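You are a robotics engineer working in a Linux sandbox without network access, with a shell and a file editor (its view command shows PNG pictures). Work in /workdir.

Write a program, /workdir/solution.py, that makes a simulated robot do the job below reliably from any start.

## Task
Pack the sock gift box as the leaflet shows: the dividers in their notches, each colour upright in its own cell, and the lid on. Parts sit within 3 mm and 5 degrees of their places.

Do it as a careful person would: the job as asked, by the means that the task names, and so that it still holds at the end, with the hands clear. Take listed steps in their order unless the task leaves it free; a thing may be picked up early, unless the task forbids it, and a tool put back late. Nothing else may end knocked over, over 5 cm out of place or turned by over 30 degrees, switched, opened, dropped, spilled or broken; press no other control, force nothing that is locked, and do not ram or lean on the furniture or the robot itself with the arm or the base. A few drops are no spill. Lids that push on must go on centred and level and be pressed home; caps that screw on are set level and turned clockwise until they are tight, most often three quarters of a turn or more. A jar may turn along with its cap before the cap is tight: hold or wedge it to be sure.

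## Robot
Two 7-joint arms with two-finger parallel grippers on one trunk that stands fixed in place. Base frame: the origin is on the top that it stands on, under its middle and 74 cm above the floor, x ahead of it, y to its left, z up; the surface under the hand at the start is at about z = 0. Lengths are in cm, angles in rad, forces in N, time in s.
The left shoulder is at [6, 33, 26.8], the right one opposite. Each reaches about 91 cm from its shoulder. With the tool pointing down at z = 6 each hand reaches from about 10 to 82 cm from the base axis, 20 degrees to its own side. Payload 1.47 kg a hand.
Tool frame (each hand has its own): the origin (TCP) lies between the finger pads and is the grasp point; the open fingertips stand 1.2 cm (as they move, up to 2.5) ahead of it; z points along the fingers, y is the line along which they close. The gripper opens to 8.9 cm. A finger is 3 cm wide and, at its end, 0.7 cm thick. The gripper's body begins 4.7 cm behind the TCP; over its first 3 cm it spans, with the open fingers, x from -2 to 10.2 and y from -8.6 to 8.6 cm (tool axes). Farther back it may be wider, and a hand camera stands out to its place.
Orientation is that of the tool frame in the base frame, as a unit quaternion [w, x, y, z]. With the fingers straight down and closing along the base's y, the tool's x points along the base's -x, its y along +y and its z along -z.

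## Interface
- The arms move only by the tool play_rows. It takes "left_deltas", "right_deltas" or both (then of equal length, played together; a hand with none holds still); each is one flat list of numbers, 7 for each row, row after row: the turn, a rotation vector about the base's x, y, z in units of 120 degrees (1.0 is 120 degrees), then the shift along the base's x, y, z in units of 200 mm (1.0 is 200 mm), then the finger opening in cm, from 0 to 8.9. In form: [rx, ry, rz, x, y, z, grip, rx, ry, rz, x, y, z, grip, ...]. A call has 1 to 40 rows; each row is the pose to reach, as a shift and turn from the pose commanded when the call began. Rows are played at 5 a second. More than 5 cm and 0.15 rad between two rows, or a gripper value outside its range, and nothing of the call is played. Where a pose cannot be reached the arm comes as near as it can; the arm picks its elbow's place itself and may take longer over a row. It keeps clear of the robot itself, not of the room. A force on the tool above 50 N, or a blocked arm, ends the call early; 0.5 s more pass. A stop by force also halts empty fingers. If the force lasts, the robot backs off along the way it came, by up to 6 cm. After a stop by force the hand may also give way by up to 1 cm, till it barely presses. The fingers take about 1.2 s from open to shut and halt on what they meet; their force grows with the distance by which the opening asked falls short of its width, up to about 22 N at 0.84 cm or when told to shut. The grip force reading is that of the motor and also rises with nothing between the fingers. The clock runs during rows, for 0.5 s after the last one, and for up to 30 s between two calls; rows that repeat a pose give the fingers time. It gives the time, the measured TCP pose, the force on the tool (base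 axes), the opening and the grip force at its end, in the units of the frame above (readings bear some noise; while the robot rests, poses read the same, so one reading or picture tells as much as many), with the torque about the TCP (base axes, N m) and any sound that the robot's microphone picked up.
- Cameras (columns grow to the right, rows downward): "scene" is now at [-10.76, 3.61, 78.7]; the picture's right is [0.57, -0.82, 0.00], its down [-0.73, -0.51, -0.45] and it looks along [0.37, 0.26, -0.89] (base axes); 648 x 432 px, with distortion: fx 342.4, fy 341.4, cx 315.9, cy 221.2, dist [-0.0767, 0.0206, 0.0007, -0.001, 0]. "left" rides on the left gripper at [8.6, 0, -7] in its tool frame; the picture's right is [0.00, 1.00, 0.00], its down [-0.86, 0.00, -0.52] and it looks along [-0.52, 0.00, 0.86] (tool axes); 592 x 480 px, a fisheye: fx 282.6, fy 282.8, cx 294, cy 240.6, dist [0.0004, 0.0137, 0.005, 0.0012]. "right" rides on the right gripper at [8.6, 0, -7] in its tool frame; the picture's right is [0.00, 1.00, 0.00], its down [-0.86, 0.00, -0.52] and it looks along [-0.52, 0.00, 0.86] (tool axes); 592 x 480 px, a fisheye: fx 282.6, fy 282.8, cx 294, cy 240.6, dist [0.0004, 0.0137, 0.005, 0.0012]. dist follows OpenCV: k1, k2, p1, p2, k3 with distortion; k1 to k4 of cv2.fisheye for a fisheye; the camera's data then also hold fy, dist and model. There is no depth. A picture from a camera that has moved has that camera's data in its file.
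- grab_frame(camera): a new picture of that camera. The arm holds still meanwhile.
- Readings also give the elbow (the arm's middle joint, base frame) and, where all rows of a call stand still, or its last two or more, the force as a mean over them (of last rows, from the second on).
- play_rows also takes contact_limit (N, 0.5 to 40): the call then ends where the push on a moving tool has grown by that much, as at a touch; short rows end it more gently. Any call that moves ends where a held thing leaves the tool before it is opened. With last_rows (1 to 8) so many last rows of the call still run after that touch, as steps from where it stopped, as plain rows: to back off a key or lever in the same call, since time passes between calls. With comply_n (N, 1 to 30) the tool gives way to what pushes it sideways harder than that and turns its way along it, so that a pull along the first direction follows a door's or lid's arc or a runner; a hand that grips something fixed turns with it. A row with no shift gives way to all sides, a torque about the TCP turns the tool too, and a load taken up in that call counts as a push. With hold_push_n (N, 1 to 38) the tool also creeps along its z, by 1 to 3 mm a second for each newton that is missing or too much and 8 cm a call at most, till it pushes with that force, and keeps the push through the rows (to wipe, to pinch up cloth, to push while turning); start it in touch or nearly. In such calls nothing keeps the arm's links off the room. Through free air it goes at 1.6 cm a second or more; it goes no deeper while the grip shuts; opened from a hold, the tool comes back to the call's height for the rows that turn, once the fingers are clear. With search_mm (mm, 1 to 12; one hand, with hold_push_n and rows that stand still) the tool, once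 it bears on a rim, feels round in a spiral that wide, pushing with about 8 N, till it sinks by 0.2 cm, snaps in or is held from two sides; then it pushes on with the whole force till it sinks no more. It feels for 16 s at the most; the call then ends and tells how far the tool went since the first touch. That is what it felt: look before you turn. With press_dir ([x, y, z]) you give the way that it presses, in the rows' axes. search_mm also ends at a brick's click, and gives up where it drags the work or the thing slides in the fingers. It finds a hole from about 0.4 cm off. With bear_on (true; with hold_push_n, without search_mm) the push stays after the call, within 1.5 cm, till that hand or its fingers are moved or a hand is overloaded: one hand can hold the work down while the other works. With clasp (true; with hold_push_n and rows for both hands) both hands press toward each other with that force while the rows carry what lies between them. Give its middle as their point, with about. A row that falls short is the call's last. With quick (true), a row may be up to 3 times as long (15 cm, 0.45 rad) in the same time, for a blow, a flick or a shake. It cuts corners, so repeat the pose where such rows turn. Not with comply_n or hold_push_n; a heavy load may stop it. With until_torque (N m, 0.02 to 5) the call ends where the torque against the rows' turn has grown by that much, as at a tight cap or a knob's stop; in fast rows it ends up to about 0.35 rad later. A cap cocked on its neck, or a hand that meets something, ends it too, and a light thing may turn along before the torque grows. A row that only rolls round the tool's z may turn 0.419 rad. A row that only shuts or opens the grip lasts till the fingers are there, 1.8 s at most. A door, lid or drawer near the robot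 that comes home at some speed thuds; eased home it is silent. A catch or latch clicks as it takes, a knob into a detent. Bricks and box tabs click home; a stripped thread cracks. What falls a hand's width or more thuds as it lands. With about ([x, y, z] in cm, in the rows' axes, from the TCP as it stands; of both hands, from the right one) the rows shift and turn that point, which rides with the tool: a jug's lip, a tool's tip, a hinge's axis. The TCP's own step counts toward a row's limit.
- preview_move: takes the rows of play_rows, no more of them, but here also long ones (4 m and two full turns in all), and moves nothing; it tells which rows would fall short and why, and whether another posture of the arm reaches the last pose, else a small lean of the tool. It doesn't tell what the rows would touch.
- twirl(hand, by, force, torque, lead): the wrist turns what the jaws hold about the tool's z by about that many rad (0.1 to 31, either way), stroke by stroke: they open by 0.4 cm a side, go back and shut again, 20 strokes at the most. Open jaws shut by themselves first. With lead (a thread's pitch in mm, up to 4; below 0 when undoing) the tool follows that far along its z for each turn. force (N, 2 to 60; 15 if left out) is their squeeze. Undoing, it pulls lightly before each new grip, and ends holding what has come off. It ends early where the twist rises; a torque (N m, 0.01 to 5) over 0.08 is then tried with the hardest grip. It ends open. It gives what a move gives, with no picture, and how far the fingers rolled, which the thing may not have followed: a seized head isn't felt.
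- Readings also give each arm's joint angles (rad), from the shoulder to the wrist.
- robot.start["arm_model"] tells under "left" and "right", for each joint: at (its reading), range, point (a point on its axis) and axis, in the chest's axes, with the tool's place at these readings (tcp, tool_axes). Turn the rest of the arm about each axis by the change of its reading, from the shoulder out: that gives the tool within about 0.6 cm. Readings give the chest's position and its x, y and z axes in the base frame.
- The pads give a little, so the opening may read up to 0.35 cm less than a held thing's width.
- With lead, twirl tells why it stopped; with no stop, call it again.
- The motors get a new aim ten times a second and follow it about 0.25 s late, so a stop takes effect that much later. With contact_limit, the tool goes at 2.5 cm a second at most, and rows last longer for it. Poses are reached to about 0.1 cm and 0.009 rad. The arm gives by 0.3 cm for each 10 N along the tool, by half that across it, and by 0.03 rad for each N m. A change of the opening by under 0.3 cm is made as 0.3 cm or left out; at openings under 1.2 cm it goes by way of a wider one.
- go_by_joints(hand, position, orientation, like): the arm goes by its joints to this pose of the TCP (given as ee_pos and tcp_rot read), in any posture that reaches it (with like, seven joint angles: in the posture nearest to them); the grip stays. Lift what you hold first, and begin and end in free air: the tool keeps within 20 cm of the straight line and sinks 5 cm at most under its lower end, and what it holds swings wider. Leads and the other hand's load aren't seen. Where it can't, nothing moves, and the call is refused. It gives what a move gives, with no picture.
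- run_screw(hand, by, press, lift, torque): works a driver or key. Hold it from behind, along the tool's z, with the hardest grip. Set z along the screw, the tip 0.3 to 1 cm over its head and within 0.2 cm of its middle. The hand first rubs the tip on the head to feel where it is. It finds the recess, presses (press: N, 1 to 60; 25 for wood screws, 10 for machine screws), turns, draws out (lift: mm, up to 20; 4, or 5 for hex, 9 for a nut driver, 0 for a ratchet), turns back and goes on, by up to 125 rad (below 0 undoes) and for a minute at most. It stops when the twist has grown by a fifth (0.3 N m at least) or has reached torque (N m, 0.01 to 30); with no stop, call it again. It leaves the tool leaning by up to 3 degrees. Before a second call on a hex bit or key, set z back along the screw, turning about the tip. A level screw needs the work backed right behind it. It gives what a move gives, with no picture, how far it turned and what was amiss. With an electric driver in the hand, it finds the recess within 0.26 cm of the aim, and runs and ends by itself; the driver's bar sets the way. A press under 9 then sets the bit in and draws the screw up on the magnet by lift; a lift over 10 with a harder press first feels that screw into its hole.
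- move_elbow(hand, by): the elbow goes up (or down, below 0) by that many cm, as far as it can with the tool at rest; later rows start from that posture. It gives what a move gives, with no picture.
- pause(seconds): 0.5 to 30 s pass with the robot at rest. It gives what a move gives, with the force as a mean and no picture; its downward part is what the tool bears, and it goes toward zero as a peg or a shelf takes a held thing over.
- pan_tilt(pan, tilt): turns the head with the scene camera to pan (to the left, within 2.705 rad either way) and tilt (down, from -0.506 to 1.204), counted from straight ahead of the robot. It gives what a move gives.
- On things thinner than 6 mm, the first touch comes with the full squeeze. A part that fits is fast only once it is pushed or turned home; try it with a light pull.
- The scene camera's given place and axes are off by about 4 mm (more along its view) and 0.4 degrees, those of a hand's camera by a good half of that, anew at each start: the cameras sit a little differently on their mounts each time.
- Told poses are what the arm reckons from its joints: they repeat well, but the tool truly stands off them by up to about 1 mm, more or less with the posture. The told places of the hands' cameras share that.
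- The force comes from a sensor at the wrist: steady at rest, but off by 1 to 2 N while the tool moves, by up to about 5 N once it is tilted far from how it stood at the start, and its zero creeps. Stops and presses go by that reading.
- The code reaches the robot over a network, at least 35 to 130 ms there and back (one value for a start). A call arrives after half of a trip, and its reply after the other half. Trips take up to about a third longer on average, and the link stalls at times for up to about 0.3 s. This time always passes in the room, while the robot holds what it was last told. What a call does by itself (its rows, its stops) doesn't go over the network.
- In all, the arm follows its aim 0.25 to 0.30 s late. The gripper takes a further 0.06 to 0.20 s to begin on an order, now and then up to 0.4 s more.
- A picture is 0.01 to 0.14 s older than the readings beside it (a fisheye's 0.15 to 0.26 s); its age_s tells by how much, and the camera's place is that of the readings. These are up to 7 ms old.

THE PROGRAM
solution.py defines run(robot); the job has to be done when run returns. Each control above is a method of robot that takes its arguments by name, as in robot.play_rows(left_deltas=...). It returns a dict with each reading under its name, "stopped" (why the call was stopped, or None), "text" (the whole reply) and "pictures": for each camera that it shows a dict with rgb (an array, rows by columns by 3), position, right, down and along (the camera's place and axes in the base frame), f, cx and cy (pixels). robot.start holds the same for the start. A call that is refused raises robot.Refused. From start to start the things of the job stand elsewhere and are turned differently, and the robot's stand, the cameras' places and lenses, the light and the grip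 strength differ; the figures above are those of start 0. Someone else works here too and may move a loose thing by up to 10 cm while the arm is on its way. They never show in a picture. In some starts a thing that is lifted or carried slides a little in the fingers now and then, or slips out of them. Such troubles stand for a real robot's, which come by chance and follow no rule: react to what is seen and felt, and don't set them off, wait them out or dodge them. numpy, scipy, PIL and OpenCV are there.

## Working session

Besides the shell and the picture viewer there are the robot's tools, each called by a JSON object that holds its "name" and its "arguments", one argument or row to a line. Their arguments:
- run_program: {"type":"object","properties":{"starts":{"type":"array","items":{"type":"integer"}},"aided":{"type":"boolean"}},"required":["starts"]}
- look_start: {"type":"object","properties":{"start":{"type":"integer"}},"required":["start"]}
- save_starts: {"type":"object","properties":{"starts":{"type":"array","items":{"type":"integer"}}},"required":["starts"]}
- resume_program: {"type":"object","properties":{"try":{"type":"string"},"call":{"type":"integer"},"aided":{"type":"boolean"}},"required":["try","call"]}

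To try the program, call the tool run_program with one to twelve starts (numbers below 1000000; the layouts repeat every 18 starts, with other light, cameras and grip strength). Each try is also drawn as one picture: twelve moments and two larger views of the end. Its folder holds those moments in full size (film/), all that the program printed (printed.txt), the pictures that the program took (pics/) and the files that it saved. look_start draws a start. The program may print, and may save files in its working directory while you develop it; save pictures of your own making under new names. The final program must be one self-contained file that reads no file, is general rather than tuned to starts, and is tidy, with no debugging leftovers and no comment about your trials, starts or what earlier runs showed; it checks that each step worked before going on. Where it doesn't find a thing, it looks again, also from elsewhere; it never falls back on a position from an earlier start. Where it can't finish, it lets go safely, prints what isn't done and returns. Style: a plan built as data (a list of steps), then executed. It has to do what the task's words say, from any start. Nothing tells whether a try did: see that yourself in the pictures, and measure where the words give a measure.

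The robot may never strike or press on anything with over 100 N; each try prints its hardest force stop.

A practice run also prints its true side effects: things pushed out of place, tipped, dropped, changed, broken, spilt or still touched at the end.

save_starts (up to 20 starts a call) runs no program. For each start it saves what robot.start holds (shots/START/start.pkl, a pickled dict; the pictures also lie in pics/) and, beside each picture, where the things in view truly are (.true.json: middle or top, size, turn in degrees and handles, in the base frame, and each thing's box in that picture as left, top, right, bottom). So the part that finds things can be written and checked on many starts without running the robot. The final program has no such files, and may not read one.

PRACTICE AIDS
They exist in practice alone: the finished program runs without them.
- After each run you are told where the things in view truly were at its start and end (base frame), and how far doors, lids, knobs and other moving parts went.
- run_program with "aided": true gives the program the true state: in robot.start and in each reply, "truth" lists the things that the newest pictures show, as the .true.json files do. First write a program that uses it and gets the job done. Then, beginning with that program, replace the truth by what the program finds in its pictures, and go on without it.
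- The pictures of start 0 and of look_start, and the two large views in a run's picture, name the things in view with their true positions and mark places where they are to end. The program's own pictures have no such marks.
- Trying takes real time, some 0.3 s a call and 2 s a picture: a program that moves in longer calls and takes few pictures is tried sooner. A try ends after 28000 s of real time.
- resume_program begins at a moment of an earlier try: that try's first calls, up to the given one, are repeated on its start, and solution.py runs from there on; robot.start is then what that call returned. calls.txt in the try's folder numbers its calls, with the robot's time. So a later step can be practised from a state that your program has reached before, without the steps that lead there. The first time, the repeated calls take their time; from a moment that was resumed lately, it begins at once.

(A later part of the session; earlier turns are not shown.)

```bash
cd /workdir; cat src/c_parts.py
```

```text
# --------------------------------------------------------------- the parts (cm)
# Each part's frame lies in the middle of its underside, x along its length. The box's y points away from the robot.
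# A shape is (half length, half width, rounding, height); a solid is a pose with a shape.

PITCH, FLOOR, SHOULDER, RIM = 5.8, 0.4, 3.0, 4.4    # cell spacing; heights of the floor, the red wall and the liner
BOX_SHAPE, SLOT_SHAPE = (12.25, 6.45, 0, RIM), (5, 1.7, 0, 1.7)    # a slot is the rack's piece round one divider
HALF_TURNS = [flat(0, 0), flat(0, 0, 0, np.pi)]
LEANS = (0, 0.26, -0.26)
SLIDES = [(0, 0, down, 0, tilt, 0) for down in (0, 0.45) for tilt in (0, 0.09, -0.09, 0.2, -0.2)]    # in the tool's frame

COLOURS = ("red", "orange", "yellow", "green", "white", "blue", "pink", "purple")    # back row, then front row, from the left

# Colours relative to the table: middle and spread of View.tone.
TONES = {
    "red": ((0.85, -0.23, -0.45), (0.28, 0.16, 0.9)),
    "orange": ((0.43, 0.5, -0.1), (0.16, 0.22, 0.8)),
    "yellow": ((-0.06, 0.8, 0.0), (0.11, 0.3, 0.8)),
    "green": ((-0.72, 0.22, -0.3), (0.3, 0.25, 1.0)),
    "white": ((-0.21, -0.18, 0.5), (0.1, 0.11, 0.7)),
    "blue": ((-0.52, -0.72, -0.3), (0.25, 0.3, 1.0)),
    "pink": ((0.24, -0.39, 0.25), (0.18, 0.16, 0.8)),
    "purple": ((0.12, -0.84, -0.35), (0.22, 0.28, 1.0)),
    "liner": ((0.03, 0.4, 0.45), (0.14, 0.2, 0.45)),
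    "floor": ((0.92, -0.13, -0.15), (0.25, 0.18, 0.8)),
    "ribbon": ((0.02, 0.6, 0.4), (0.11, 0.24, 0.5)),
    "card": ((-0.16, -0.1, 0.6), (0.1, 0.13, 0.6)),
}

RIM_OUTLINE = np.concatenate(
    [strip([c - 2.3, s * 5.85, RIM], [c + 2.3, s * 5.85, RIM], 0.4) for s in (1, -1) for c in (-8.7, -2.9, 2.9, 8.7)] +
    [strip([s * 11.65, c - 2.3, RIM], [s * 11.65, c + 2.3, RIM], 0.4) for s in (1, -1) for c in (-2.9, 2.9)])


def clearance(points, solids):
    """Distance of each point from the nearest solid, negative inside it."""
    distance = np.full(points.shape[:-1], np.inf)
    for T, (half_u, half_v, rounding, height) in solids:
        u, v, w = np.moveaxis(place(inverse(T), points), -1, 0)
        beside = off_rectangle(u, v, half_u, half_v) - rounding
        distance = np.minimum(distance, off_rectangle(np.maximum(beside + 50, 0), w - height / 2, 50, height / 2))
    return distance


def lies(T):
    return tilt_of(T) > 0.9


def level_change(T, x):
    return T @ flat(x[0], x[1], 0, x[2])


def arc(radius, z, start, end):
    """Points on a level arc between two angles in degrees."""
    return np.array([(radius * np.cos(a), radius * np.sin(a), z) for a in np.radians(np.linspace(start, end, 7))])


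def in_sight(view, points, solids):
    """Which of the points those solids do not hide."""
    rays = points + np.geomspace(0.01, 0.8, 24)[:, None, None] * (view.position() - points)
    return clearance(rays, solids).min(0) > 0.1


class Box:
    """The box, measured by its liner's rim and by the dividers among its `contents`."""

    def __init__(self):
        self.pose, self.contents = None, []

    def solid(self):
        return self.pose, BOX_SHAPE

    def walls(self):
        return ([(self.pose @ flat(0, s * 6.05), (12.25, 0.4, 0, RIM)) for s in (1, -1)] +
                [(self.pose @ flat(s * 11.85, 0), (0.4, 6.45, 0, RIM)) for s in (1, -1)])

    def holds(self, T):
        return clearance(raised(T, 1)[None, :3, 3], [self.solid()])[0] < 0

    def refine(self, view, guess, covers=()):
        """Its pose near the guess, or None. `covers` are solids that may hide some of it."""
        tops = [place(part.seat, part.top) for part in self.contents if isinstance(part, Divider)]
        rolls = [(guess @ part.seat, part.shape) for part in self.contents if isinstance(part, Roll)]
        outline = np.concatenate([RIM_OUTLINE, *tops])
        outline = outline[in_sight(view, place(guess, outline[:, 0]), rolls + list(covers))]
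        rim = Evidence(view, view.rgb[..., 1], lambda x: (place(level_change(guess, x), outline) + x[3] * Z, view.camera()))
        kinds, best, most = [crosswise(outline), ~crosswise(outline)], None, 50
        for shift in sorted(level_grid(0, 0.9, (0, 0), (1.8, 1.8)).reshape(-1, 3), key=np.linalg.norm):
            x = fit([rim], [1, 1, 0.1, 0.03 if view.eye.mount.any() else 0.5], (10, 7, 4, 2, 2), [*shift, 0])
            hits = rim.hits(x)
            support = min(hits[kind].sum() / max(rim.inside[kind].sum(), 30) for kind in kinds)
            if hits.sum() > most and support > 0.4:
                best, most = level_change(guess, x), hits.sum() + 3
                note("    box [%.2f]" % support, x[:2])
                if support > 0.8:
                    break
        return best

    def find(self, view, covers=()):
        def pattern(u, v):
            d = off_rectangle(u, v, 11.65, 5.85)
            return share(np.abs(d) < 0.4) - share(np.abs(d - 1.6) < 0.4), 0.3 * (share(d < -1) - share(np.abs(d - 2.5) < 0.5))

        gold = view.like("liner") * view.rgb[..., 1]
        layers = thin_lines(view, gold, RIM, 0.4), view.from_above(view.like("floor"), RIM, 0.4)
        guess, score = search(layers, [[1]], pattern, 16.5, 0.4, np.radians(np.arange(-180, 0, 2.5)))
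        return self.refine(view, guess, covers) if score > 0.2 else None

    def see(self, view, covers=()):
        """Its pose in that view, even if it has been moved, or None."""
        found = None if self.pose is None else self.refine(view, self.pose, covers)
        return self.find(view, covers) if found is None else found


class Part:
    """Something to pack. `seat` is its place in the box, `pose` where it is, if that is known, else `near` may tell about where.

    Each kind gives its shape, its `width` between the fingers, the openings to take it and to `release` it,
    its heights over the seat to `carry` it and for the last look (`approach`), the `turns` that leave it the same,
    the `pushes` (N) that seat it and the `nudges` to try where it does not go in. Its `grips` for the way to its seat,
    and each hand's `lying_grips`, are (cost, tool pose in its own frame); `end_grip` is for taking it over when it lies."""

    turns, lying_grips, relay_grips, carry, contrast = HALF_TURNS, {}, (), 7.4, 0.5

    def __init__(self, name, seat):
        self.name, self.seat, self.pose, self.near = name, seat, None, None

    def lose(self, near):
        self.pose, self.near = None, near[:3, 3]

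    def fallen(self, T):
        """Whether in that pose it has to be set up again before it can go to its seat."""
        return lies(T)

    def passed_on(self, T):
        """Whether from that pose it may have to go from hand to hand."""
        return lies(T)

    def entry(self, grip, troubles=0):
        """The poses over its seat through which it goes in."""
        return [flat(0, 0, RIM + 0.4 - self.seat[2, 3])]

    def at_grip(self, view, guess):
        """Its pose between the open fingers, or None if it is not there."""
        return guess

    def seated(self, views, seat):
        """Its pose near its seat, or None."""
        return self.refine(views[0], seat)

    def confirmed(self, views, guesses):
        """Its pose near one of the guesses if two views agree on it, which shows that the height is right; else None."""
        for guess in guesses:
            found = [T for T in (self.refine(view, guess) for view in views) if T is not None]
            for A, B in itertools.combinations(found, 2):
                if apart(A, B)[0] < 0.5:
                    return A
        return None

    def showing(self, view, others):
        """Where its colour shows: one image for the points `inside` and one for those `outside`."""
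        return [view.like(self.colour)] * 2

    def facing(self, poses, eye):
        """The poses mirrored so that the eye lies on the positive side of each axis."""
        signs = np.sign(np.einsum("nij,ni->nj", poses[:, :3, :3], eye - poses[:, :3, 3]) + 1e-9)
        return poses * np.column_stack([signs, np.ones(len(poses))])[:, None]

    def seek(self, views, site, free, others):
        """Its pose, however it may lie, from several views of a site, or None. It is where a map is `free` and `others` are not.

        Seen `facing`, one of the sets of points `inside` shows its colour and none of the sets `outside` does; they count
        from its middle. It may be hidden in a `few` of the views."""
        fields = [[cv2.GaussianBlur(image, (0, 0), 0.8) for image in self.showing(view, others)] for view in views]
        few = max(0, len(views) - 3) * 2 // 3
        room = np.array([level_grid(z, 0.25, site[:2], (20, 20)) for z in np.arange(0.2, 13, 0.4)])
        shown = np.sort([view.at(images[0], room) for view, images in zip(views, fields)], 0)[few] > 0.4
        points, rarity = room[shown], 1 / uniform_filter(np.float32(shown), (9, 15, 15))[shown]
        rarity *= on_map(free, points) & (clearance(points, others) > 0.3)
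        if np.count_nonzero(rarity) < 30:
            return None

        def contrasts(poses):
            for view, images in zip(views, fields):
                faced = self.facing(poses, view.position())
                yield np.subtract(*(np.max([view.at(image, place_all(faced, points)).mean(1) for points in sets], 0)
                                    for image, sets in zip(images, (self.inside, self.outside))))

        def score(poses):
            contrast, core = np.sort(list(contrasts(poses)), 0)[few:].mean(0), place_all(poses, self.core)
            return (contrast - (clearance(core, others) < 0.1).mean(1) - np.maximum(0, -core[..., 2].min(1)) +
                    0.05 * np.abs(poses[:, 2, 2]))

        chance, count = np.random.default_rng(0), 12000
        first, second = chance.choice(points, (2, 20 * count), p=rarity / rarity.sum())
        close = np.argsort(np.linalg.norm(second - first, axis=1) > 2 * np.abs(self.inside[0]).max(), kind="stable")[:count]
        first, (dx, dy, dz) = first[close], (second - first)[close].T
        angles = np.column_stack([np.arctan2(dy, dx), -np.arctan2(dz, np.hypot(dx, dy)) * chance.random(count),
                                  chance.uniform(-np.pi, np.pi, count)])
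        poses = np.tile(np.eye(4), (count, 1, 1))
        poses[:, :3, :3] = Rotation.from_euler("ZYX", angles).as_matrix()
        poses[:, :3, 3] = first - np.einsum("nij,nj->ni", poses[:, :3, :3], chance.choice(self.inside[0], count))
        middle, contrast = evolve(score, poses)
        note("    seek %.2f" % contrast, len(points), np.ravel(list(contrasts(middle[None]))))
        clearest = [views[k] for k in np.argsort(np.ravel(list(contrasts(middle[None]))))[few:]]
        return self.settled(clearest, middle) if contrast > self.contrast else None

    def in_hand(self, views, guess, tool):
        """Its pose between the fingers, where it may have slid since it was taken, or None."""
        found, support = align(self.edges, views, guess, tool, [0.5, 0.03, 0.5, 0, 0.1, 0.005], SLIDES)
        note("    support %.2f" % support)
        return found if support > 0.4 else None


class Divider(Part):
    HEIGHT, RACK_FLOOR = 3.8, 1.2
    width, opening, release, carry, approach, pushes, contrast = 0.3, 2.2, 2.0, 9, 4.8, (4, 7), 0.55
    nudges = [(0, 0), (0.1, 0.1), (-0.1, -0.1), (0.1, -0.1), (-0.1, 0.1)]

    def __init__(self, name, seat, length):
        super().__init__(name, seat)
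        self.length, self.shape = length, (length / 2, 0.15, 0, self.HEIGHT)
        self.top = np.concatenate([strip([c - 2.4, 0, self.HEIGHT], [c + 2.4, 0, self.HEIGHT], 0.3, 0.25)
                                   for c in np.arange(3 - length / 2, length / 2 - 2, PITCH)])
        # A short one is held off its middle, where it crosses the long one.
        offsets = {0: 0.2, -2: 0, 2: 0.5, -4: 0.5, 4: 0.8} if length > 3 * PITCH else {2.9: 0, 3.7: 0.3, -2.9: 1, -3.7: 1.2}
        self.grips = [(cost, tool_down(offset, 0, 4.2, 0, lean)) for offset, cost in offsets.items() for lean in LEANS]
        self.grips += [(cost + 3, tool_down(offset, 0, 5.2)) for offset, cost in offsets.items()]
        self.lying_grips = {"left": self.edge_grips({0: 0, -0.36: 1, -0.18: 2}, (0, 0.3, 0.6))}
        self.relay_grips = [(0, tool_down(1.2 - length / 2, 0, 4.2))]
        self.end_grip = tool_down(-length / 2, 0, self.HEIGHT / 2, np.pi, -np.pi / 2)
        half, along = length / 2, np.linspace(0.3 - length / 2, length / 2 - 0.3, 12)
        self.core = lattice(along[::3], [0], (-1.5, 1.5))
        top, face = lattice(np.linspace(0.3 - half, half - 0.3, 30), [0], [1.9]), lattice(along, [0.15], (-1.6, 0, 1.6))
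        self.inside = [np.vstack([top, face[::7]]), face]    # the face of an upright one lies in shade
        self.outside = [lattice(along, [-0.45], [2.2]), lattice(along, [0.45], [-2.2]),
                        *(lattice([end, 1.03 * end], [0], (0, 1.9)) for end in (half + 0.4, -half - 0.4))]

    def edge_grips(self, offsets, leans):
        """One that lies flat is taken by its edges."""
        return [(cost, pose((offset * self.length, 0, 1.9), (roll, 0, 0)) @ backed(tool_down(0, 0, 0, 0, lean), 2.2))
                for offset, cost in offsets.items() for roll in (np.pi / 2, -np.pi / 2) for lean in leans]

    def any_grips(self, T):
        """Grips that only serve to lift it out of a bad place."""
        offsets = {0: 0, 0.18: 0.5, -0.18: 0.5, 0.36: 0.5, -0.36: 0.5}
        if lies(T):
            return self.edge_grips(offsets, (0, 0.3, -0.3, 0.6, -0.6))
        return [(cost, tool_down(offset * self.length, 0, z)) for offset, cost in offsets.items() for z in (4.2, 5.2)]

    def passed_on(self, T):
        return tilt_of(T) > 0.1

    def entry(self, grip, troubles=0):
        """One end goes in first, aslant, and leans on the red wall, which leaves the other end room.
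        That is the end farther from the grip, unless this has failed twice."""
        side = (-1 if grip[0, 3] > 0 else 1) * (-1) ** (troubles // 2)
        corner = flat(side * self.length / 2, 0)
        return [corner @ pose((side * x, 0, z), (0, side * tilt, 0)) @ inverse(corner) for x, z, tilt in (
            (-0.27, 4.4, 0.14), (-0.27, 1.6, 0.14), (0.26, 1.6, 0.14), (0.45, 2.2, 0), (0.35, 2.2, 0))]

    @staticmethod
    def card(view):
        return view.like("card") * np.clip(view.rgb[..., 2] * 1.5 - 1.8, 0, 1)

    def showing(self, view, others):
        """The other dividers' top edges do not speak for it, and nothing of them speaks against it."""
        card = self.card(view)
        tops, bodies = np.zeros((2, *card.shape), np.uint8)
        for T, (half, _, _, height) in others:
            if height == self.HEIGHT:
                top, foot = (np.int32(view.project(place(T, lattice(np.linspace(-half, half, 9), [0], [z]))).round()) for z in (height, 0))
                cv2.polylines(tops, [top], False, 1, 9)
                cv2.fillPoly(bodies, [np.vstack([top, foot[::-1]])], 1)
        return np.where(tops, cv2.morphologyEx(card, cv2.MORPH_OPEN, np.ones((9, 9))), card), np.where(tops | bodies, 0, card)

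    def settled(self, views, middle):
        """Its pose from that of its middle. If its face is in shade, it stands upright; if it lies, its slots tell which edge is the top."""
        def slots(T):
            points = lattice((-PITCH, 0, PITCH), [0], (2.6, 3, 3.4)) if self.length > 3 * PITCH else lattice([0], [0], (0.4, 0.8, 1.2))
            return min(np.mean([view.at(view.rgb[..., 2], place(T, points + x * X)) for view in views]) for x in np.arange(-0.4, 0.5, 0.1))

        both = [backed(middle @ pose(turn=(roll, 0, 0)), self.HEIGHT / 2) for roll in (0, np.pi)]
        face_on = [unit(place(inverse(middle), view.position()))[1] ** 2 for view in views]
        lit = np.average([view.at(self.card(view), place(middle, self.inside[1])).mean() for view in views], weights=face_on) > 0.6
        leans = lit and tilt_of(min(both, key=tilt_of)) > 0.25
        guess = min(both, key=slots if lit and lies(min(both, key=tilt_of)) else tilt_of)
        if not leans:
            guess = self.rolled(guess, -np.arctan(guess[2, 1] / guess[2, 2]), self.HEIGHT)
        spread = [0.5, 0.5, 0.5, 0.1 * leans, 0.1, 0.1]
        found, support = max((align(self.edges, views, guess, backed(guess, -self.HEIGHT), spread, reach=reach) for reach in (3, 9)),
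                             key=lambda result: result[1])
        note("    support %.2f" % support, lit)
        found = found if support > 0.5 else guess
        return self.rolled(found, np.arctan(found[2, 2] / found[2, 1]), self.HEIGHT / 2) if abs(found[2, 2]) < 0.17 else found

    @staticmethod
    def rolled(T, angle, height):
        """The pose turned round its length, at that height."""
        return backed(backed(T, -height) @ pose(turn=(angle, 0, 0)), height)

    def edges(self, view, T):
        """The top edge without the long one's notches, and the edges that bound it in this view."""
        eye, h, half = place(inverse(T), view.position()), self.HEIGHT, self.length / 2
        side = 0.15 * np.sign(eye[1])
        outline = [self.top]
        if abs(eye[1]) > 3:
            outline.append(edge([-half, side, 0], [half, side, 0], -Z, 0.25))
        for s in (1, -1):
            y, z = (-side, 0) if s * eye[0] > half else (side, h)
            outline.append(edge([s * half, -0.08, z], [s * half, 0.08, z], s * X, 0.019))
            if abs(eye[1]) > 3:
                outline.append(edge([s * half, y, 0.2], [s * half, y, h - 0.3], s * X, 0.25))
        return np.concatenate(outline), 2 * (view.rgb[..., 2] / 2) ** 1.75

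    def refine(self, view, guess, least=0.3):
        """Its pose near the guess, at that height and tilt, or None."""
        def top(view, T):
            outline, field = self.edges(view, T)
            return outline[(outline[:, 0, 2] == self.HEIGHT) | (np.abs(outline[:, 0, 1]) < 0.1)], view.rgb[..., 1]

        starts = lattice((0, 0.9, -0.9), *[[0]] * 4, (0, 0.06, -0.06))
        found, support = align(top, [view], guess, guess, [1, 0.5, 0, 0, 0, 0.05], starts)
        note("    top %.2f" % support)
        return found if support > least else None

    def seated(self, views, seat):
        """The notches hide its ends, so only its top is measured."""
        found, support = align(lambda view, T: (self.top, view.rgb[..., 2]), views, seat, seat, [0, 0.1, 0.3, 0, 0.05, 0.01], SLIDES[:3])
        note("    support %.2f" % support)
        return found if support > 0.4 else None

    def find(self, view, free):
        """A divider of this length that stands in the rack."""
        def pattern(u, v):
            on, beside = np.exp(-(v / 0.3) ** 2), np.abs(np.abs(v) - 1.2) < 0.25
            along, beyond = np.abs(u) < self.length / 2, np.abs(np.abs(u) - self.length / 2 - 1.7) < 1.3
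            return [share(on * along) - 0.7 * share(beside & along) - 0.9 * share(on * beyond)]

        lines = thin_lines(view, view.rgb[..., 2], self.RACK_FLOOR + self.HEIGHT, 0.33)
        guess, score = search([lines], free, pattern, self.length / 2 + 3.2, 0.33, np.radians(np.arange(-180, 0, 50 / self.length)))
        return self.refine(view, raised(guess, self.RACK_FLOOR), 0.55) if score > 0.35 else None


class Roll(Part):
    """A sock roll. It is told by its colour and measured by the spiral on its top."""

    RADIUS, HEIGHT = 2.4, 6.2
    TOP = np.array([p for p in level_grid(HEIGHT, 0.16, (0, 0), (2, 2)).reshape(-1, 3) if np.hypot(p[0], p[1]) < 1.75])
    SPIRAL = np.exp(1j * (2 * np.pi * np.hypot(TOP[:, 0], TOP[:, 1]) / 0.59 - np.arctan2(TOP[:, 1], TOP[:, 0])))
    shape, width, opening, release, approach, pushes = (0, 0, RADIUS, HEIGHT), 4.8, 7.2, 5.7, 7.0, (5,)
    nudges = [(0, 0), (0.3, 0), (-0.3, 0), (0, 0.3), (0, -0.3)]
    turns, contrast = [flat(0, 0, 0, angle) for angle in np.radians(np.arange(0, 360, 15))], 0.4
    grips = [(0, tool_down(0, 0, 6.5, 0, lean)) for lean in LEANS]
    relay_grips = [(cost, tool_down(-0.7 * np.sin(lean), 0, z, 0, lean))
                   for z, cost in ((5, 0), (6.7, 1)) for lean in (0, 0.35, -0.35, 0.7, -0.7)]
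    lying_grips = {"left": [(0, tool_down(-0.7, 0, 2, 0, np.pi / 2))], "right": [(0, tool_down(0.7, 0, 2, 0, -np.pi / 2))]}
    end_grip = tool_down(0, 0, 6.5)
    core = lattice([0], [0], (-2, 0, 2))
    inside = [np.vstack([arc(1.9, 3.1, 0, 360), arc(0.9, 3.1, 0, 360), *(arc(2.3, z, -70, 70) for z in (2.4, 1.3, -1.5, -2.5))])]
    outside = [np.vstack([arc(2.8, 3.3, 90, 270), arc(2.8, -3.3, -90, 90), lattice([0], (2.8, -2.8), (-2.5, -1.5, 1.5, 2.5))])]

    def __init__(self, colour, seat):
        super().__init__(f"{colour} roll", seat)
        self.colour = colour

    def fallen(self, T):
        return tilt_of(T) > 0.1 or T[2, 3] > 1

    def facing(self, poses, eye):
        """Also spun round its axis, so that x points towards the eye."""
        poses = super().facing(poses, eye)
        x, y, _ = np.einsum("nij,ni->jn", poses[:, :3, :3], eye - poses[:, :3, 3])
        return poses @ changed(np.eye(4), np.eye(4), np.outer(np.arctan2(y, x), [0, 0, 0, 0, 0, 1]))

    def settled(self, views, middle):
        """Its pose from that of its middle, with its y level."""
        axis = middle[:3, 2] * np.sign(middle[2, 2])
        turned = flat(*middle[:3, 3], np.arctan2(axis[1], axis[0])) @ pose(turn=(0, np.arccos(min(axis[2], 1)), 0))
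        found = backed(turned, self.HEIGHT / 2)
        if middle[2, 3] < 2.8 and tilt_of(found) > 1.2:
            return flat(*middle[:2, 3], self.RADIUS, yaw_of(found)) @ backed(pose(turn=(0, np.pi / 2, 0)), self.HEIGHT / 2)
        return found

    def spiral_match(self, view, poses):
        seen = view.at(view.relief, place_all(poses, self.TOP))
        seen -= seen.mean(1, keepdims=True)
        return np.abs(seen @ self.SPIRAL) / np.sqrt(len(self.SPIRAL) / 2 * (seen ** 2 + 1e-5).sum(1))

    def refine(self, view, guess):
        """Its pose near the guess, at that height and tilt, or None."""
        found, score = sweep(lambda poses: self.spiral_match(view, poses), guess, guess,
                             (2.4, 2.4, 0, 0, 0, 0), (0.12, 0.12, 1, 1, 1, 1))
        tone = np.median(view.at(view.tone, place(found, self.TOP)), 0)
        colour = min(COLOURS, key=lambda name: np.linalg.norm((tone - TONES[name][0]) * [1, 1, 0.3]))
        note("    spiral", round(score, 2), colour, tone)
        return found if score > 0.5 and colour == self.colour else None

    def find(self, view, free):
        """Where its colour shows as a disc."""
        def pattern(u, v):
            return [share(np.hypot(u, v) < 2.1) - share(np.abs(np.hypot(u, v) - 3.3) < 0.5)]

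        guess, score = search([view.from_above(view.like(self.colour), self.HEIGHT, 0.25)], free, pattern, 4, 0.25, [0])
        if score < 0.3:
            return None
        return self.refine(view, guess) if view.on_hand else guess

    def at_grip(self, view, guess):
        """Of a lying one, the camera sees one end; the spiral tells whether that is its top."""
        if lies(guess):
            away, facing = sorted((guess, guess @ pose((0, 0, self.HEIGHT), (0, np.pi, 0))),
                                  key=lambda T: T[:3, 2] @ (view.position() - T[:3, 3]))
            return away if self.refine(view, facing) is None else facing
        self.sample = view, self.refine(view, guess)
        return self.sample[1]

    def in_hand(self, views, guess, tool):
        """Matches its top and its paper band with the picture from before it was taken."""
        before, stood = self.sample
        eye = place(inverse(stood), before.position())
        side = np.array([(self.RADIUS * np.cos(a), self.RADIUS * np.sin(a), z) for z in np.arange(1.2, 4.7, 0.12)
                         for a in np.arctan2(eye[1], eye[0]) + np.linspace(-0.6, 0.6, 5)])

        def looks(view, poses):
            return view.at(view.relief, place_all(poses, self.TOP))[..., None], view.at(view.tone, place_all(poses, side))[..., :2]

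        sight = pose(place(guess, self.HEIGHT * Z))
        across = unit(np.cross(tool[:3, 1], sight[:3, 3] - views[0].position()))
        sight[:3, :3] = np.column_stack([across, tool[:3, 1], np.cross(across, tool[:3, 1])])
        reference = looks(before, stood[None])
        found, score = sweep(lambda poses: sum(map(likeness, looks(views[0], poses), reference)) / 2, guess, sight,
                             (1.2, 0, 1.05, 0, 0.24, 0), (0.1, 1, 0.15, 1, 0.03, 1))
        note("    match", round(score, 2))
        return found if score > 0.55 else None


class Lid(Part):
    """The clear lid. It is measured by its ribbon and held by its bow."""

    TOP, colour = 4.4, "ribbon"
    shape, width, opening, release, approach, pushes = (12.2, 6.4, 0, TOP), 4.0, 7.0, 6.5, 4.4, (4, 10)
    nudges = [(0, 0), (0.2, 0), (-0.2, 0), (0, 0.2), (0, -0.2)]
    grips = [(3 * abs(turn), tool_down(0, 0, 6.9, np.pi / 2 + turn)) for turn in (0, 0.6, -0.6, 1.2, -1.2)]
    core = lattice((-10, 10), (-5, 5), [0])
    inside = [np.vstack([lattice((-11.6, -9, -6, -3.5, 3.5, 6, 9, 11.6), (-0.3, 0.3), [0]), lattice((-0.3, 0.3), (-5.8, -3.5, 3.5, 5.8), [0])])]
    outside = [np.vstack([lattice((-11.6, -8, -4, 4, 8, 11.6), (-1, 1), [0]), lattice((-1, 1), (-5.8, -4, 4, 5.8), [0])])]

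    def settled(self, views, middle):
        """Its pose from that of its ribbon's crossing."""
        guess = backed(min((middle @ pose(turn=(roll, 0, 0)) for roll in (0, np.pi)), key=tilt_of), self.TOP)
        found, support = align(self.edges, views, guess, guess, [0.5, 0.5, 0.5, 0.1, 0.1, 0.1])
        return found if support > 0.45 else None

    def edges(self, view, T):
        z = self.TOP
        outline = [piece for s in (1, -1) for piece in (
            strip([s * 3.2, 0, z], [s * 11.8, 0, z], 1.2), edge([s * 12.25, -0.45, z], [s * 12.25, 0.45, z], s * X, 0.08),
            strip([0, s * 2.8, z], [0, s * 6.1, z], 1.2, 0.2), edge([-0.45, s * 6.45, z], [0.45, s * 6.45, z], s * Y, 0.08))]
        return np.concatenate(outline), view.rgb[..., 1] - view.rgb[..., 2]

    def refine(self, view, guess):
        """Its pose near the guess, at that height and tilt, or None."""
        found, support = align(self.edges, [view], guess, guess, [1, 1, 0.03, 0, 0, 0.1], lattice(*[(0, 0.9, -0.9)] * 2, *[[0]] * 4))
        return found if support > 0.45 else None

    def find(self, view, free):
        def pattern(u, v):
            d = np.minimum(off_rectangle(u, v, 12, 0), off_rectangle(u, v, 0, 6.2))
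            away = np.hypot(u, v) > 3.5
            return [0.8 * share(d < 0.55) + 0.2 * share(np.hypot(u, v) < 1.8) - share(away & (np.abs(d - 1.5) < 0.4))]

        gold = view.from_above(view.like(self.colour), self.TOP, 0.4)
        guess, score = search([gold], free, pattern, 14.5, 0.4, np.radians(np.arange(-180, 0, 3)))
        return self.refine(view, guess) if score > 0.3 else None
```

```bash
cd /workdir; cat src/b_fit.py; cat dev/lib.py; cat dev/mm.py; cat dev/calls.py
```

```text
# -------------------------------------------------- fitting outlines to pictures
# An outline is an array (n, 3, 3): points on edges, each with a neighbour along
# its edge and a neighbour just outside the face that the edge bounds.


def edge(a, b, outward, step=0.35):
    a, b = np.array(a, float), np.array(b, float)
    n = max(2, int(np.linalg.norm(b - a) / step))
    points = a + (np.arange(n)[:, None] + 0.5) / n * (b - a)
    return np.stack([points, points + 0.05 * unit(b - a), points + 0.05 * np.array(outward, float)], 1)


def strip(a, b, width, step=0.35):
    """Both long edges of a level strip."""
    a, b = np.array(a, float), np.array(b, float)
    side = np.cross(Z, unit(b - a))
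    return np.concatenate([edge(a + s * width / 2 * side, b + s * width / 2 * side, s * side, step) for s in (1, -1)])


def crosswise(outline):
    """Which points lie on edges that do not run along x."""
    return np.abs(outline[:, 1, 0] - outline[:, 0, 0]) < 0.01


class Evidence:
    """An outline in one picture. `model(x)` gives the outline in the base frame and the camera's pose
    for the unknowns x. The grey `field` falls across the edges, by `contrast` at least."""

    def __init__(self, view, field, model, contrast=0.12):
        self.view, self.field, self.model, self.contrast = view, field, model, contrast

    def seek(self, x, reach):
        """Looks for each edge within `reach` pixels of where x puts it."""
        at, along, out = np.moveaxis(self.view.project(*self.model(x)), 1, 0)
        along = unit(along - at)
        normal = along[:, ::-1] * [1, -1]
        self.normal = normal * np.where(((out - at) * normal).sum(1) < 0, -1, 1)[:, None]
        steps = np.arange(-reach - 1.5, reach + 1.6, 0.5)
        line = at[:, None] + steps[:, None] * self.normal[:, None]
        values = sum(self.view.sample(self.field, line + s * along[:, None]) for s in (-1, 0, 1)) / 3
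        fall, steps = values[:, :-4] - values[:, 4:], steps[2:-2]
        peak = (fall[:, 1:-1] >= fall[:, :-2]) & (fall[:, 1:-1] > fall[:, 2:])
        strength = peak * np.minimum(fall[:, 1:-1], 4 * self.contrast)
        best = (strength / (1 + (steps[1:-1] / reach) ** 2)).argmax(1) + 1
        before, top, after = (fall[np.arange(len(at)), best + d] for d in (-1, 0, 1))
        offset = steps[best] + 0.25 * np.clip((after - before) / np.maximum(2 * top - before - after, 1e-6), -1, 1)
        self.inside = self.view.sample(self.view.shows, at) > 0.5
        self.found = self.inside & (strength[np.arange(len(at)), best - 1] > self.contrast)
        self.marks = at + offset[:, None] * self.normal

    def misses(self, x):
        outline, camera = self.model(x)
        return ((self.view.project(outline[:, 0], camera) - self.marks) * self.normal).sum(1)

    def hits(self, x):
        return self.found & (np.abs(self.misses(x)) < 1.0)


def fit(evidence, spread, reaches=(7, 4, 2, 2), start=None):
    """The unknowns that lay all outlines onto their edges; `spread` is how far from zero each may well be."""
    spread = np.array(spread, float)
    x = np.zeros(len(spread)) if start is None else np.array(start, float)
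    for reach in reaches:
        for e in evidence:
            e.seek(x, reach)
        found = np.concatenate([e.found for e in evidence])
        misses = lambda x: np.concatenate([e.misses(x) for e in evidence])[found]
        r = misses(x)
        slope = np.stack([(misses(x + d) - r) / 1e-4 for d in 1e-4 * np.eye(len(x))], 1)
        step = np.zeros(len(x))
        for scale in reach * np.array([0.6, 0.4, 0.3, 0.25, 0.25]):
            weighted = slope.T / (1 + ((r + slope @ step) / scale) ** 2) ** 2
            step = -np.linalg.solve(weighted @ slope + np.diag(spread ** -2), weighted @ r + x / spread ** 2)
        x = x + step
    return x


def align(edges, views, guess, frame, spread, starts=((0,) * 6,), reach=9):
    """The pose near the guess that suits the pictures best, and how well they bear it out, from 0 to 1.

    The pose may shift and turn in `frame` by about `spread`. `edges(view, pose)` gives an outline and its field,
    which is searched within `reach` pixels."""
    free = np.flatnonzero(spread)
    basis, spread = np.eye(6)[free], np.array(spread)[free]

    def moved(x):
        change = x @ basis
        return frame @ pose(change[:3], change[3:]) @ inverse(frame) @ guess

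    def evidence_in(view, outline, field):
        return Evidence(view, field, lambda x: (place(moved(x), outline), view.camera()), 0.1)

    shown = [edges(view, guess) for view in views]
    evidence = [evidence_in(view, *both) for view, both in zip(views, shown)]
    across = np.concatenate([crosswise(outline) for outline, _ in shown])
    results = []
    for start in starts:
        x = fit(evidence[:1], spread, [r for r in (9, 5) if r <= reach], basis @ start)
        x = fit(evidence, spread, [r for r in (6, 4, 3, 2, 2) if r <= reach], x)
        hits, inside = np.concatenate([e.hits(x) for e in evidence]), np.concatenate([e.inside for e in evidence])
        sides, ends = (hits[m].sum() / max(inside[m].sum(), least) for m, least in ((~across, 20), (across, 8)))
        results.append((sides + ends / 2, moved(x), min(sides, 2.2 * ends) if across.any() else sides))
    return max(results, key=lambda result: result[0])[1:]


def sweep(score, guess, frame, spans, steps):
    """The best pose and its score, on a grid of shifts and turns in that frame and then on finer ones round the best."""
    counts, steps = np.round(np.divide(spans, steps)), np.array(steps, float)
    for _ in range(3):
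        poses = changed(guess, frame, lattice(*(step * np.arange(-n, n + 1) for n, step in zip(counts, steps))))
        scores = score(poses)
        guess, counts, steps = poses[scores.argmax()], np.minimum(counts, 3), steps / 2.5
    return guess, scores.max()


def evolve(score, poses):
    """The best pose and its score, found by scattering ever closer round the best of a crowd of poses."""
    chance = np.random.default_rng(0)
    for reach in np.tile(np.geomspace(0.8, 0.04, 12), 2):
        best = poses[np.argsort(score(poses))[-40:]]
        changes = chance.normal(size=(800, 6)) * chance.random((800, 6)) * reach * [2, 1, 1, 0.8, 0.25, 0.25]
        changes[:, 1] += changes[:, 3] * chance.choice([-1.9, 0, 1.9], 800)    # some roll round an edge
        poses = np.concatenate([best, np.repeat(best, 20, 0) @ changed(np.eye(4), np.eye(4), changes)])
    scores = score(poses)
    return poses[scores.argmax()], scores.max()


def search(layers, free, pattern, size, step, yaws):
    """The best match of a pattern in images laid out by View.from_above, as a pose on the table and a score.

    Only what a map marks as `free` counts. `pattern(u, v)` gives, for each image, its weights at points of
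    its own frame within `size` of its middle."""
    layers = [layer * cv2.resize(np.float32(free), layer.shape[::-1]) for layer in layers]
    gx, gy, _ = np.moveaxis(level_grid(0, step, (0, 0), (size, size)), -1, 0)
    places, matches = level_grid(0, step).reshape(-1, 3), []
    for yaw in yaws:
        c, s = np.cos(yaw), np.sin(yaw)
        score = sum(cv2.filter2D(np.float32(layer), -1, np.float32(kernel), borderType=cv2.BORDER_CONSTANT)
                    for layer, kernel in zip(layers, pattern(c * gx + s * gy, c * gy - s * gx)))
        matches.append((flat(*places[score.argmax()], yaw), score.max()))
    return max(matches, key=lambda match: match[1])


def share(mask):
    """Weights that take the mean over a mask."""
    return mask / max(mask.sum(), 1e-6)


def off_rectangle(u, v, half_u, half_v):
    """Distance outside a rectangle, negative inside."""
    du, dv = np.abs(u) - half_u, np.abs(v) - half_v
    return np.hypot(np.maximum(du, 0), np.maximum(dv, 0)) + np.minimum(np.maximum(du, dv), 0)


def likeness(samples, reference):
    """Correlation of each set of samples (points by channels) with the reference."""
    a, b = (s - s.mean(-2, keepdims=True) for s in (samples, reference))
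    return (a * b).sum((-1, -2)) / np.sqrt((a * a).sum((-1, -2)) * (b * b).sum((-1, -2)) + 1e-6)


def thin_lines(view, field, height, step):
    """Where the field stands out in lines up to about 6 mm wide, seen from above."""
    fine = view.from_above(field, height, step / 3)
    lines = cv2.morphologyEx(fine, cv2.MORPH_TOPHAT, cv2.getStructuringElement(cv2.MORPH_ELLIPSE, (9, 9)))
    lines = cv2.dilate(np.clip(lines / 0.45, 0, 1), np.ones((3, 3)))
    return cv2.resize(lines, level_grid(height, step).shape[1::-1], interpolation=cv2.INTER_AREA)
import sys; sys.path.insert(0,'dev')
import geo,os,time,collections
exec(open(os.environ.get('SOL','solution.py')).read())
np.set_printoptions(precision=3,suppress=True,linewidth=220)
class Run:
    def __init__(s,n):
        s.log,s.F=geo.runlog(n); s.eyes={c:Eye() for c in('left','right','scene')}; s.dir=geo.rundir(n)
        if os.path.exists(s.dir+'/eyes.pkl'):
            for c,(m,t) in geo.pickle.load(open(s.dir+'/eyes.pkl','rb')).items(): s.eyes[c].mount,s.eyes[c].table=m,t
        else:
            for c in s.eyes: View(geo.load(s.dir+f'/pics/000_{c}.png'),s.eyes[c])
    def reading(s,i):
        while not(isinstance(s.log[i][2],dict) and 'left_ee_pos' in s.log[i][2]): i-=1
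        return s.log[i][2]
    def cam(s,i): return s.log[i][1]['camera']
    def tool(s,i,h=None):
        h=h or s.cam(i); r=s.reading(i); return pose(r[h+'_ee_pos'],Rotation.from_quat(r[h+'_tcp_rot'],scalar_first=True).as_rotvec())
    def view(s,i):
        c=s.cam(i); p=geo.load(s.F[i])
        return View(p,s.eyes[c],[] if c=='scene' else [place(s.tool(i),q) for q in finger_pieces(s.reading(i)[c+'_grip_width'])])
    def truth(s,i,name): return [t for t in s.log[i][2].get('truth',[]) if name==t['name'] or name+' sock roll'==t['name']]
def fr(t,z=None): return flat(*t['centre'][:2],t['foot_top_z'][0] if z is None else z,np.radians(t['yaw']))
def draw(v,pts_cols,box=None,k=3,gamma=.8):
    x0,y0,x1,y1=box or (0,0,*v.rgb.shape[1::-1])
    im=cv2.resize((255*(v.lens['rgb'][y0:y1,x0:x1]/255.)**gamma).astype(np.uint8),None,fx=k,fy=k,interpolation=cv2.INTER_CUBIC)
    for P,c in pts_cols:
        if P.shape[-1]==3: P=v.project(P)
        for p in P.reshape(-1,2): cv2.circle(im,tuple(int(a) for a in np.round((p-[x0,y0]+.5)*k-.5)),1,c,-1)
    return im
import sys; sys.path.insert(0,'dev')
import geo,os
from mont import mont
if os.path.exists('out/z.png'): os.remove('out/z.png')
fs=[geo.runlog(a.split(':')[0])[1][int(a.split(':')[1])] for a in sys.argv[3:]]
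mont(fs,'out/z.png',int(sys.argv[1]),float(sys.argv[2]),sys.argv[3:])
import sys,geo,numpy as np
log,F=geo.runlog(sys.argv[1]); a,b=int(sys.argv[2]),int(sys.argv[3])
for i in range(a,min(b+1,len(log))):
    n,kw,r=log[i]
    if not isinstance(r,dict): print(i,n,'REFUSED',r); continue
    h='left' if 'left_deltas' in kw or kw.get('hand')=='left' else 'right'
    if n in('play_rows','go_by_joints','pause'):
        print(i,n[:4],h,len(kw.get(h+'_deltas',[]))//7,'t',r['time'],r[h+'_ee_pos'],'F',r[h+'_contact_force'],'M',r[h+'_moment'],'w',r[h+'_grip_width'],r['stopped'] or '',[(k,r[k]) for k in r if k not in log[0][2] and 'allow' not in k and 'mean force' not in k and k!='truth'] or '', *([r[h+'_joint angles']] if len(sys.argv)>4 else []))
    elif n=='grab_frame': print(i,'pic',kw['camera'])
    else: print(i,n,r['text'][:200])
```

```bash
cd /workdir; sed -n '/^232/,/^252/p' runs/033_start69/notes.txt | cut -c1-220; python dev/calls.py 33_69 232 252 | cut -c1-200; echo; sed -n '/^290/,/^345/p' runs/033_start70/notes.txt | cut -c1-220;  python dev/calls.py 33_70 290 345 | cut -c1-200
```

```text
232 yellow roll right cost 2.2  
235     spiral 0.85 yellow [-0.08  0.79 -0.06]
238     spiral 0.82 yellow [-0.08  0.74 -0.36]
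243     box [0.79] [-0.07  0.03]
243     match 0.3
243     match 0.3
243   IN HAND: none
243 TROUBLE the yellow roll cannot be made out in the hand
251     box [0.83] [ 0.02 -0.01]
251     match 0.27
251     match 0.27
251   IN HAND: none
251 TROUBLE the yellow roll cannot be made out in the hand
273     spiral 0.69 yellow [-0.09  0.75  0.14]
273     spiral 0.77 yellow [-0.09  0.78  0.09]
273     spiral 0.74 yellow [-0.07  0.78  0.08]
273     spiral 0.69 yellow [-0.09  0.75  0.14]
273     spiral 0.77 yellow [-0.09  0.78  0.1 ]
273     spiral 0.74 yellow [-0.07  0.78  0.08]
273   SEEK yellow roll [33.95  5.95 15.58] (([33.97,  5.82,  3.1 ]), 0) truth [([33.9, 5.8, 3.1], 22.0, 0)]
276 yellow roll right cost 2.1  
279     spiral 0.86 yellow [-0.08  0.79 -0.07]
282     spiral 0.82 yellow [-0.07  0.77 -0.44]
287     box [0.77] [-0.01  0.01]
287     match 0.36
287     match 0.36
287   IN HAND: none
287 TROUBLE the yellow roll cannot be made out in the hand
296     box [0.91] [0.   0.02]
296     match 0.36
296     match 0.36
296   IN HAND: none
296 TROUBLE the yellow roll cannot be made out in the hand
318     spiral 0.73 yellow [-0.09  0.77  0.14]
318     spiral 0.82 yellow [-0.09  0.74  0.11]
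318     spiral 0.73 yellow [-0.08  0.77  0.11]
318     spiral 0.73 yellow [-0.09  0.77  0.14]
318     spiral 0.82 yellow [-0.09  0.74  0.11]
318     spiral 0.73 yellow [-0.08  0.77  0.11]
318   SEEK yellow roll [33.97  5.87 15.49] (([33.93,  5.78,  3.1 ]), 0) truth [([33.8, 5.8, 3.1], 23.0, 0)]
321 yellow roll right cost 2.0  
324     spiral 0.87 yellow [-0.07  0.79 -0.08]
327     spiral 0.82 yellow [-0.08  0.75 -0.42]
332     box [0.81] [-0.02 -0.02]
332     match 0.37
332     match 0.37
332   IN HAND: none
332 TROUBLE the yellow roll cannot be made out in the hand
332 FAILED stand the yellow roll in its cell
232 preview_move every row is in reach
233 play right 22 t 491.2 [33.91, 5.87, 17.0] F [-0.2, -0.6, 0.2] M [0.08, -0.05, 0.01] w 7.2  
234 play right 12 t 494.2 [33.92, 5.84, 12.55] F [-0.4, -0.1, 0.2] M [0.01, -0.07, 0.01] w 7.2  
235 pic right
236 play right 10 t 496.9 [33.94, 5.9, 8.97] F [-0.4, -0.3, 0.1] M [0.05, -0.07, 0.01] w 7.2  
237 play right 7 t 499.0 [33.97, 5.91, 6.52] F [-0.1, 0.0, 0.5] M [-0.01, -0.02, 0.01] w 7.2  
238 pic right
239 play right 3 t 501.1 [33.98, 5.9, 6.56] F [-0.3, -0.3, 0.7] M [-0.02, -0.08, 0.01] w 4.8  
240 play right 11 t 503.9 [33.97, 5.92, 14.34] F [-0.4, -0.5, -0.6] M [0.07, -0.08, 0.01] w 4.8  
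241 play right 14 t 507.3 [26.17, 16.35, 14.31] F [-0.2, 0.0, -0.1] M [-0.01, -0.05, 0.01] w 4.8  
242 play right 5 t 508.9 [26.15, 16.32, 13.9] F [-0.2, -0.1, -0.4] M [0.01, -0.04, 0.01] w 4.8  
243 pic right
244 paus right 0 t 512.0 [26.16, 16.32, 13.9] F [-0.5, -0.1, -0.4] M [0.01, -0.09, 0.01] w 4.8  
245 play left 3 t 513.2 [11.22, 62.54, 22.03] F [-0.1, -1.3, 0.8] M [0.21, 0.0, -0.01] w 0.0  
246 play right 3 t 514.4 [26.16, 16.32, 13.9] F [-0.4, -0.1, -0.5] M [0.01, -0.07, 0.01] w 4.8  
247 play right 6 t 516.2 [26.17, 16.29, 19.01] F [-0.2, -0.3, -0.2] M [0.04, -0.04, 0.0] w 4.8  
248 play right 27 t 522.2 [36.94, -41.32, 28.0] F [0.3, -0.2, -0.6] M [0.04, -0.02, 0.0] w 4.8  
249 play right 28 t 528.4 [26.15, 16.38, 14.29] F [0.1, -0.2, -0.6] M [0.02, 0.0, 0.0] w 4.8  
250 play right 5 t 530.0 [26.16, 16.39, 13.95] F [-0.3, -0.3, -0.1] M [0.04, -0.06, 0.0] w 4.8  
251 pic right
252 paus right 0 t 532.8 [26.16, 16.39, 13.95] F [-0.1, -0.2, 0.0] M [0.03, -0.02, 0.0] w 4.8  

290 yellow roll right cost 1.2  
293     spiral 0.83 yellow [-0.06  0.8  -0.18]
296     spiral 0.77 yellow [-0.07  0.66 -0.4 ]
301     box [1.00] [0.03 0.04]
301     match 0.91
301   in hand [ 0.07 -0.   -0.01] -0.3 err [-0.04  0.12  0.02] tilt 0 vs 0.2
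303   STOPPED 0.69 (0, 0) 5
305     box [1.00] [ 0.01 -0.01]
305     match 0.94
305   SLID [0.05 0.   0.62] -0.3 err [-0.05  0.12  0.02] tilt 0 vs 0.2
307     box [1.00] [-0.01  0.02]
307     match 0.94
307   SLID [0.03 0.   0.63] -0.3 err [-0.05  0.05  0.02] tilt 0 vs 0.1
313     box [0.93] [ 0.02 -0.01]
313     spiral 0.82 yellow [-0.06  0.8  -0.07]
313   check (([-0.07,  0.33,  0.  ]), 'err [-0.02 -0.04  0.  ] tilt 0 vs 0.0')
322     spiral 0.77 yellow [-0.06  0.81  0.1 ]
322     spiral 0.77 yellow [-0.06  0.8   0.21]
322     spiral 0.75 yellow [-0.06  0.79 -0.02]
322   SEEK yellow roll [25.76 16.81  0.4 ] (([26.09, 16.88,  3.5 ]), 0) truth [([26.1, 16.9, 3.5], 63.0, 0)]
326 yellow roll right cost 2.2  
329     spiral 0.84 yellow [-0.06  0.78  0.05]
332     spiral 0.8 yellow [-0.07  0.66 -0.45]
336     box [1.00] [-0.01 -0.03]
336     match 0.52
336     match 0.52
336   IN HAND: none
336 TROUBLE the yellow roll cannot be made out in the hand
344     box [1.00] [-0.01  0.01]
344     match 0.52
344     match 0.52
344   IN HAND: none
344 TROUBLE the yellow roll cannot be made out in the hand
357     box [0.95] [-0.01  0.03]
357     spiral 0.82 yellow [-0.1   0.77 -0.07]
357   check (([-0.03,  0.29,  0.  ]), 'err [-0.05 -0.05  0.  ] tilt 0 vs 0.0')
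368     spiral 0.73 yellow [-0.1   0.75  0.05]
368     spiral 0.8 yellow [-0.1   0.75  0.08]
368     spiral 0.69 yellow [-0.06  0.79  0.02]
368   SEEK yellow roll [26.04 16.86 15.95] (([26.07, 16.89,  3.5 ]), 0) truth [([26.1, 16.9, 3.5], 63.0, 0)]
371 yellow roll right cost 2.2  
374     spiral 0.84 yellow [-0.06  0.79  0.05]
377     spiral 0.82 yellow [-0.06  0.68 -0.46]
381     box [1.00] [ 0.02 -0.02]
381     match 0.54
381     match 0.54
381   IN HAND: none
381 TROUBLE the yellow roll cannot be made out in the hand
389     box [1.00] [ 0.   -0.03]
389     match 0.52
389     match 0.52
389   IN HAND: none
389 TROUBLE the yellow roll cannot be made out in the hand
402     box [0.94] [-0.    0.04]
402     spiral 0.82 yellow [-0.1   0.76 -0.05]
402   check (([-0.02,  0.24,  0.  ]), 'err [-0.01  0.02  0.  ] tilt 0 vs 0.0')
413     spiral 0.72 yellow [-0.1   0.76  0.04]
413     spiral 0.78 yellow [-0.1   0.74  0.11]
413     spiral 0.73 yellow [-0.06  0.78  0.01]
413   SEEK yellow roll [26.02 16.89 15.91] (([25.99, 16.85,  3.5 ]), 0) truth [([26.0, 16.8, 3.5], 63.0, 0)]
416 yellow roll right cost 2.2  
419     spiral 0.83 yellow [-0.06  0.77  0.07]
422     spiral 0.82 yellow [-0.06  0.69 -0.45]
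426     box [1.00] [-0.01 -0.05]
426     match 0.52
426     match 0.52
426   IN HAND: none
426 TROUBLE the yellow roll cannot be made out in the hand
426 FAILED stand the yellow roll in its cell
290 preview_move every row is in reach
291 play right 20 t 593.3 [45.96, -7.0, 16.98] F [-0.9, -0.3, 0.2] M [0.05, -0.13, 0.0] w 7.16  
292 play right 11 t 596.1 [45.9, -7.03, 12.53] F [-0.6, -0.3, 0.4] M [0.04, -0.09, 0.01] w 7.16  
293 pic right
294 play right 10 t 599.0 [45.92, -7.14, 9.02] F [-0.7, -0.3, 0.2] M [0.04, -0.1, 0.01] w 7.16  
295 play right 8 t 601.2 [45.95, -7.1, 6.52] F [-0.7, -0.5, 0.3] M [0.08, -0.11, 0.01] w 7.16  
296 pic right
297 play right 3 t 603.3 [45.94, -7.11, 6.51] F [-0.8, -0.3, 0.6] M [0.05, -0.11, 0.0] w 4.72  
298 play right 11 t 606.2 [45.98, -7.07, 14.29] F [-0.6, -0.4, -0.2] M [0.06, -0.1, 0.01] w 4.72  
299 play right 14 t 609.6 [25.73, 16.81, 14.34] F [-0.8, -0.2, -0.3] M [0.02, -0.12, -0.01] w 4.72  
300 play right 5 t 611.3 [25.72, 16.8, 13.91] F [-0.7, -0.4, -0.3] M [0.06, -0.11, 0.01] w 4.72  
301 pic right
302 play right 7 t 613.9 [25.82, 16.68, 11.27] F [-0.7, -0.3, -0.1] M [0.05, -0.11, 0.0] w 4.72  
303 play right 30 t 619.1 [25.79, 16.71, 7.58] F [-0.5, 0.0, 0.6] M [0.08, -0.1, 0.01] w 4.72 stopped in row 23 (right hand): the force on the tool changed by as much as was asked; the commanded pose 
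304 play right 17 t 623.1 [25.8, 16.61, 13.84] F [-1.0, -0.4, -0.1] M [0.06, -0.14, 0.01] w 4.72  
305 pic right
306 play right 6 t 625.7 [25.79, 16.67, 14.45] F [-0.9, -0.4, -0.2] M [0.07, -0.12, 0.01] w 4.72  
307 pic right
308 play right 7 t 628.6 [26.07, 16.85, 11.95] F [-0.8, -0.5, -0.1] M [0.08, -0.12, 0.0] w 4.72  
309 play right 30 t 634.8 [26.07, 16.83, 7.56] F [-0.8, -0.9, 0.9] M [0.01, -0.08, 0.01] w 4.72 stopped in row 28 (right hand): the force on the tool changed by as much as was asked; the commanded pos
310 play right 3 t 636.2 [26.07, 16.83, 7.56] F [-0.7, -0.4, 0.2] M [0.05, -0.11, 0.0] w 5.12  
311 play right 3 t 638.0 [26.07, 16.83, 7.55] F [-0.7, -0.4, 0.2] M [0.06, -0.11, 0.01] w 5.72  
312 play right 7 t 640.1 [26.06, 16.89, 14.56] F [-0.5, -0.5, 0.4] M [0.07, -0.07, 0.0] w 5.72  
313 pic right
314 preview_move every row is in reach
315 play right 14 t 644.0 [25.82, 16.82, 21.0] F [-0.5, -0.5, 0.4] M [0.07, -0.07, 0.01] w 0.0  
316 pic right
317 preview_move every row is in reach
318 play right 22 t 649.3 [25.76, 16.88, 20.98] F [-0.6, -0.4, 0.2] M [0.06, -0.09, 0.01] w 0.0  
319 pic right
320 preview_move every row is in reach
321 play right 22 t 654.7 [25.71, 16.82, 20.97] F [-0.6, -0.6, 0.1] M [0.1, -0.09, 0.01] w 0.0  
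322 pic right
323 play right 28 t 661.5 [36.91, -41.27, 27.97] F [-0.7, -0.3, 0.4] M [0.05, -0.1, 0.0] w 0.0  
324 go_b right 0 t 663.0 [36.9, -41.31, 28.0] F [-0.5, -0.4, 0.4] M [0.05, -0.07, 0.01] w 0.0  
325 preview_move every row is in reach
326 preview_move every row is in reach
327 play right 28 t 671.4 [26.08, 16.9, 16.99] F [-0.6, -0.6, 0.3] M [0.09, -0.08, 0.01] w 5.72  
328 play right 11 t 674.2 [26.07, 16.88, 12.91] F [-0.7, -0.6, 0.3] M [0.09, -0.1, 0.0] w 5.72  
329 pic right
330 play right 10 t 677.2 [26.04, 16.88, 9.34] F [-0.8, -0.6, 0.4] M [0.08, -0.11, 0.01] w 5.72  
331 play right 7 t 679.2 [26.0, 16.87, 6.9] F [-0.7, -0.5, 0.4] M [0.07, -0.1, 0.01] w 5.72  
332 pic right
333 play right 3 t 681.3 [26.01, 16.88, 6.94] F [-0.6, -0.5, 0.6] M [0.09, -0.11, 0.01] w 4.8  
334 play right 11 t 684.2 [26.03, 16.91, 14.7] F [-0.8, -0.6, -0.3] M [0.09, -0.12, 0.0] w 4.8  
335 play right 6 t 686.0 [25.71, 16.71, 13.92] F [-0.7, -0.7, 0.1] M [0.09, -0.1, 0.01] w 4.8  
336 pic right
337 paus right 0 t 689.6 [25.71, 16.71, 13.92] F [-0.6, -0.4, 0.2] M [0.04, -0.09, 0.01] w 4.8  
338 play left 3 t 690.9 [11.17, 62.59, 22.0] F [0.2, 0.6, -0.1] M [-0.1, 0.04, 0.0] w 0.0  
339 play right 3 t 692.1 [25.71, 16.71, 13.92] F [-0.5, -0.5, -0.2] M [0.07, -0.07, 0.01] w 4.8  
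340 play right 6 t 693.9 [25.79, 16.74, 19.01] F [-0.7, -0.7, -0.1] M [0.1, -0.1, 0.01] w 4.8  
341 play right 28 t 700.2 [36.87, -41.33, 27.97] F [-0.3, -0.7, 0.1] M [0.1, -0.05, 0.0] w 4.8  
342 play right 28 t 706.5 [25.78, 16.69, 14.33] F [-0.7, -0.6, 0.0] M [0.09, -0.09, 0.01] w 4.8  
343 play right 5 t 708.1 [25.68, 16.68, 13.9] F [-0.7, -0.8, -0.3] M [0.12, -0.11, 0.02] w 4.8  
344 pic right
345 paus right 0 t 711.3 [25.68, 16.68, 13.91] F [-0.8, -0.6, -0.2] M [0.09, -0.12, 0.02] w 4.8  
```

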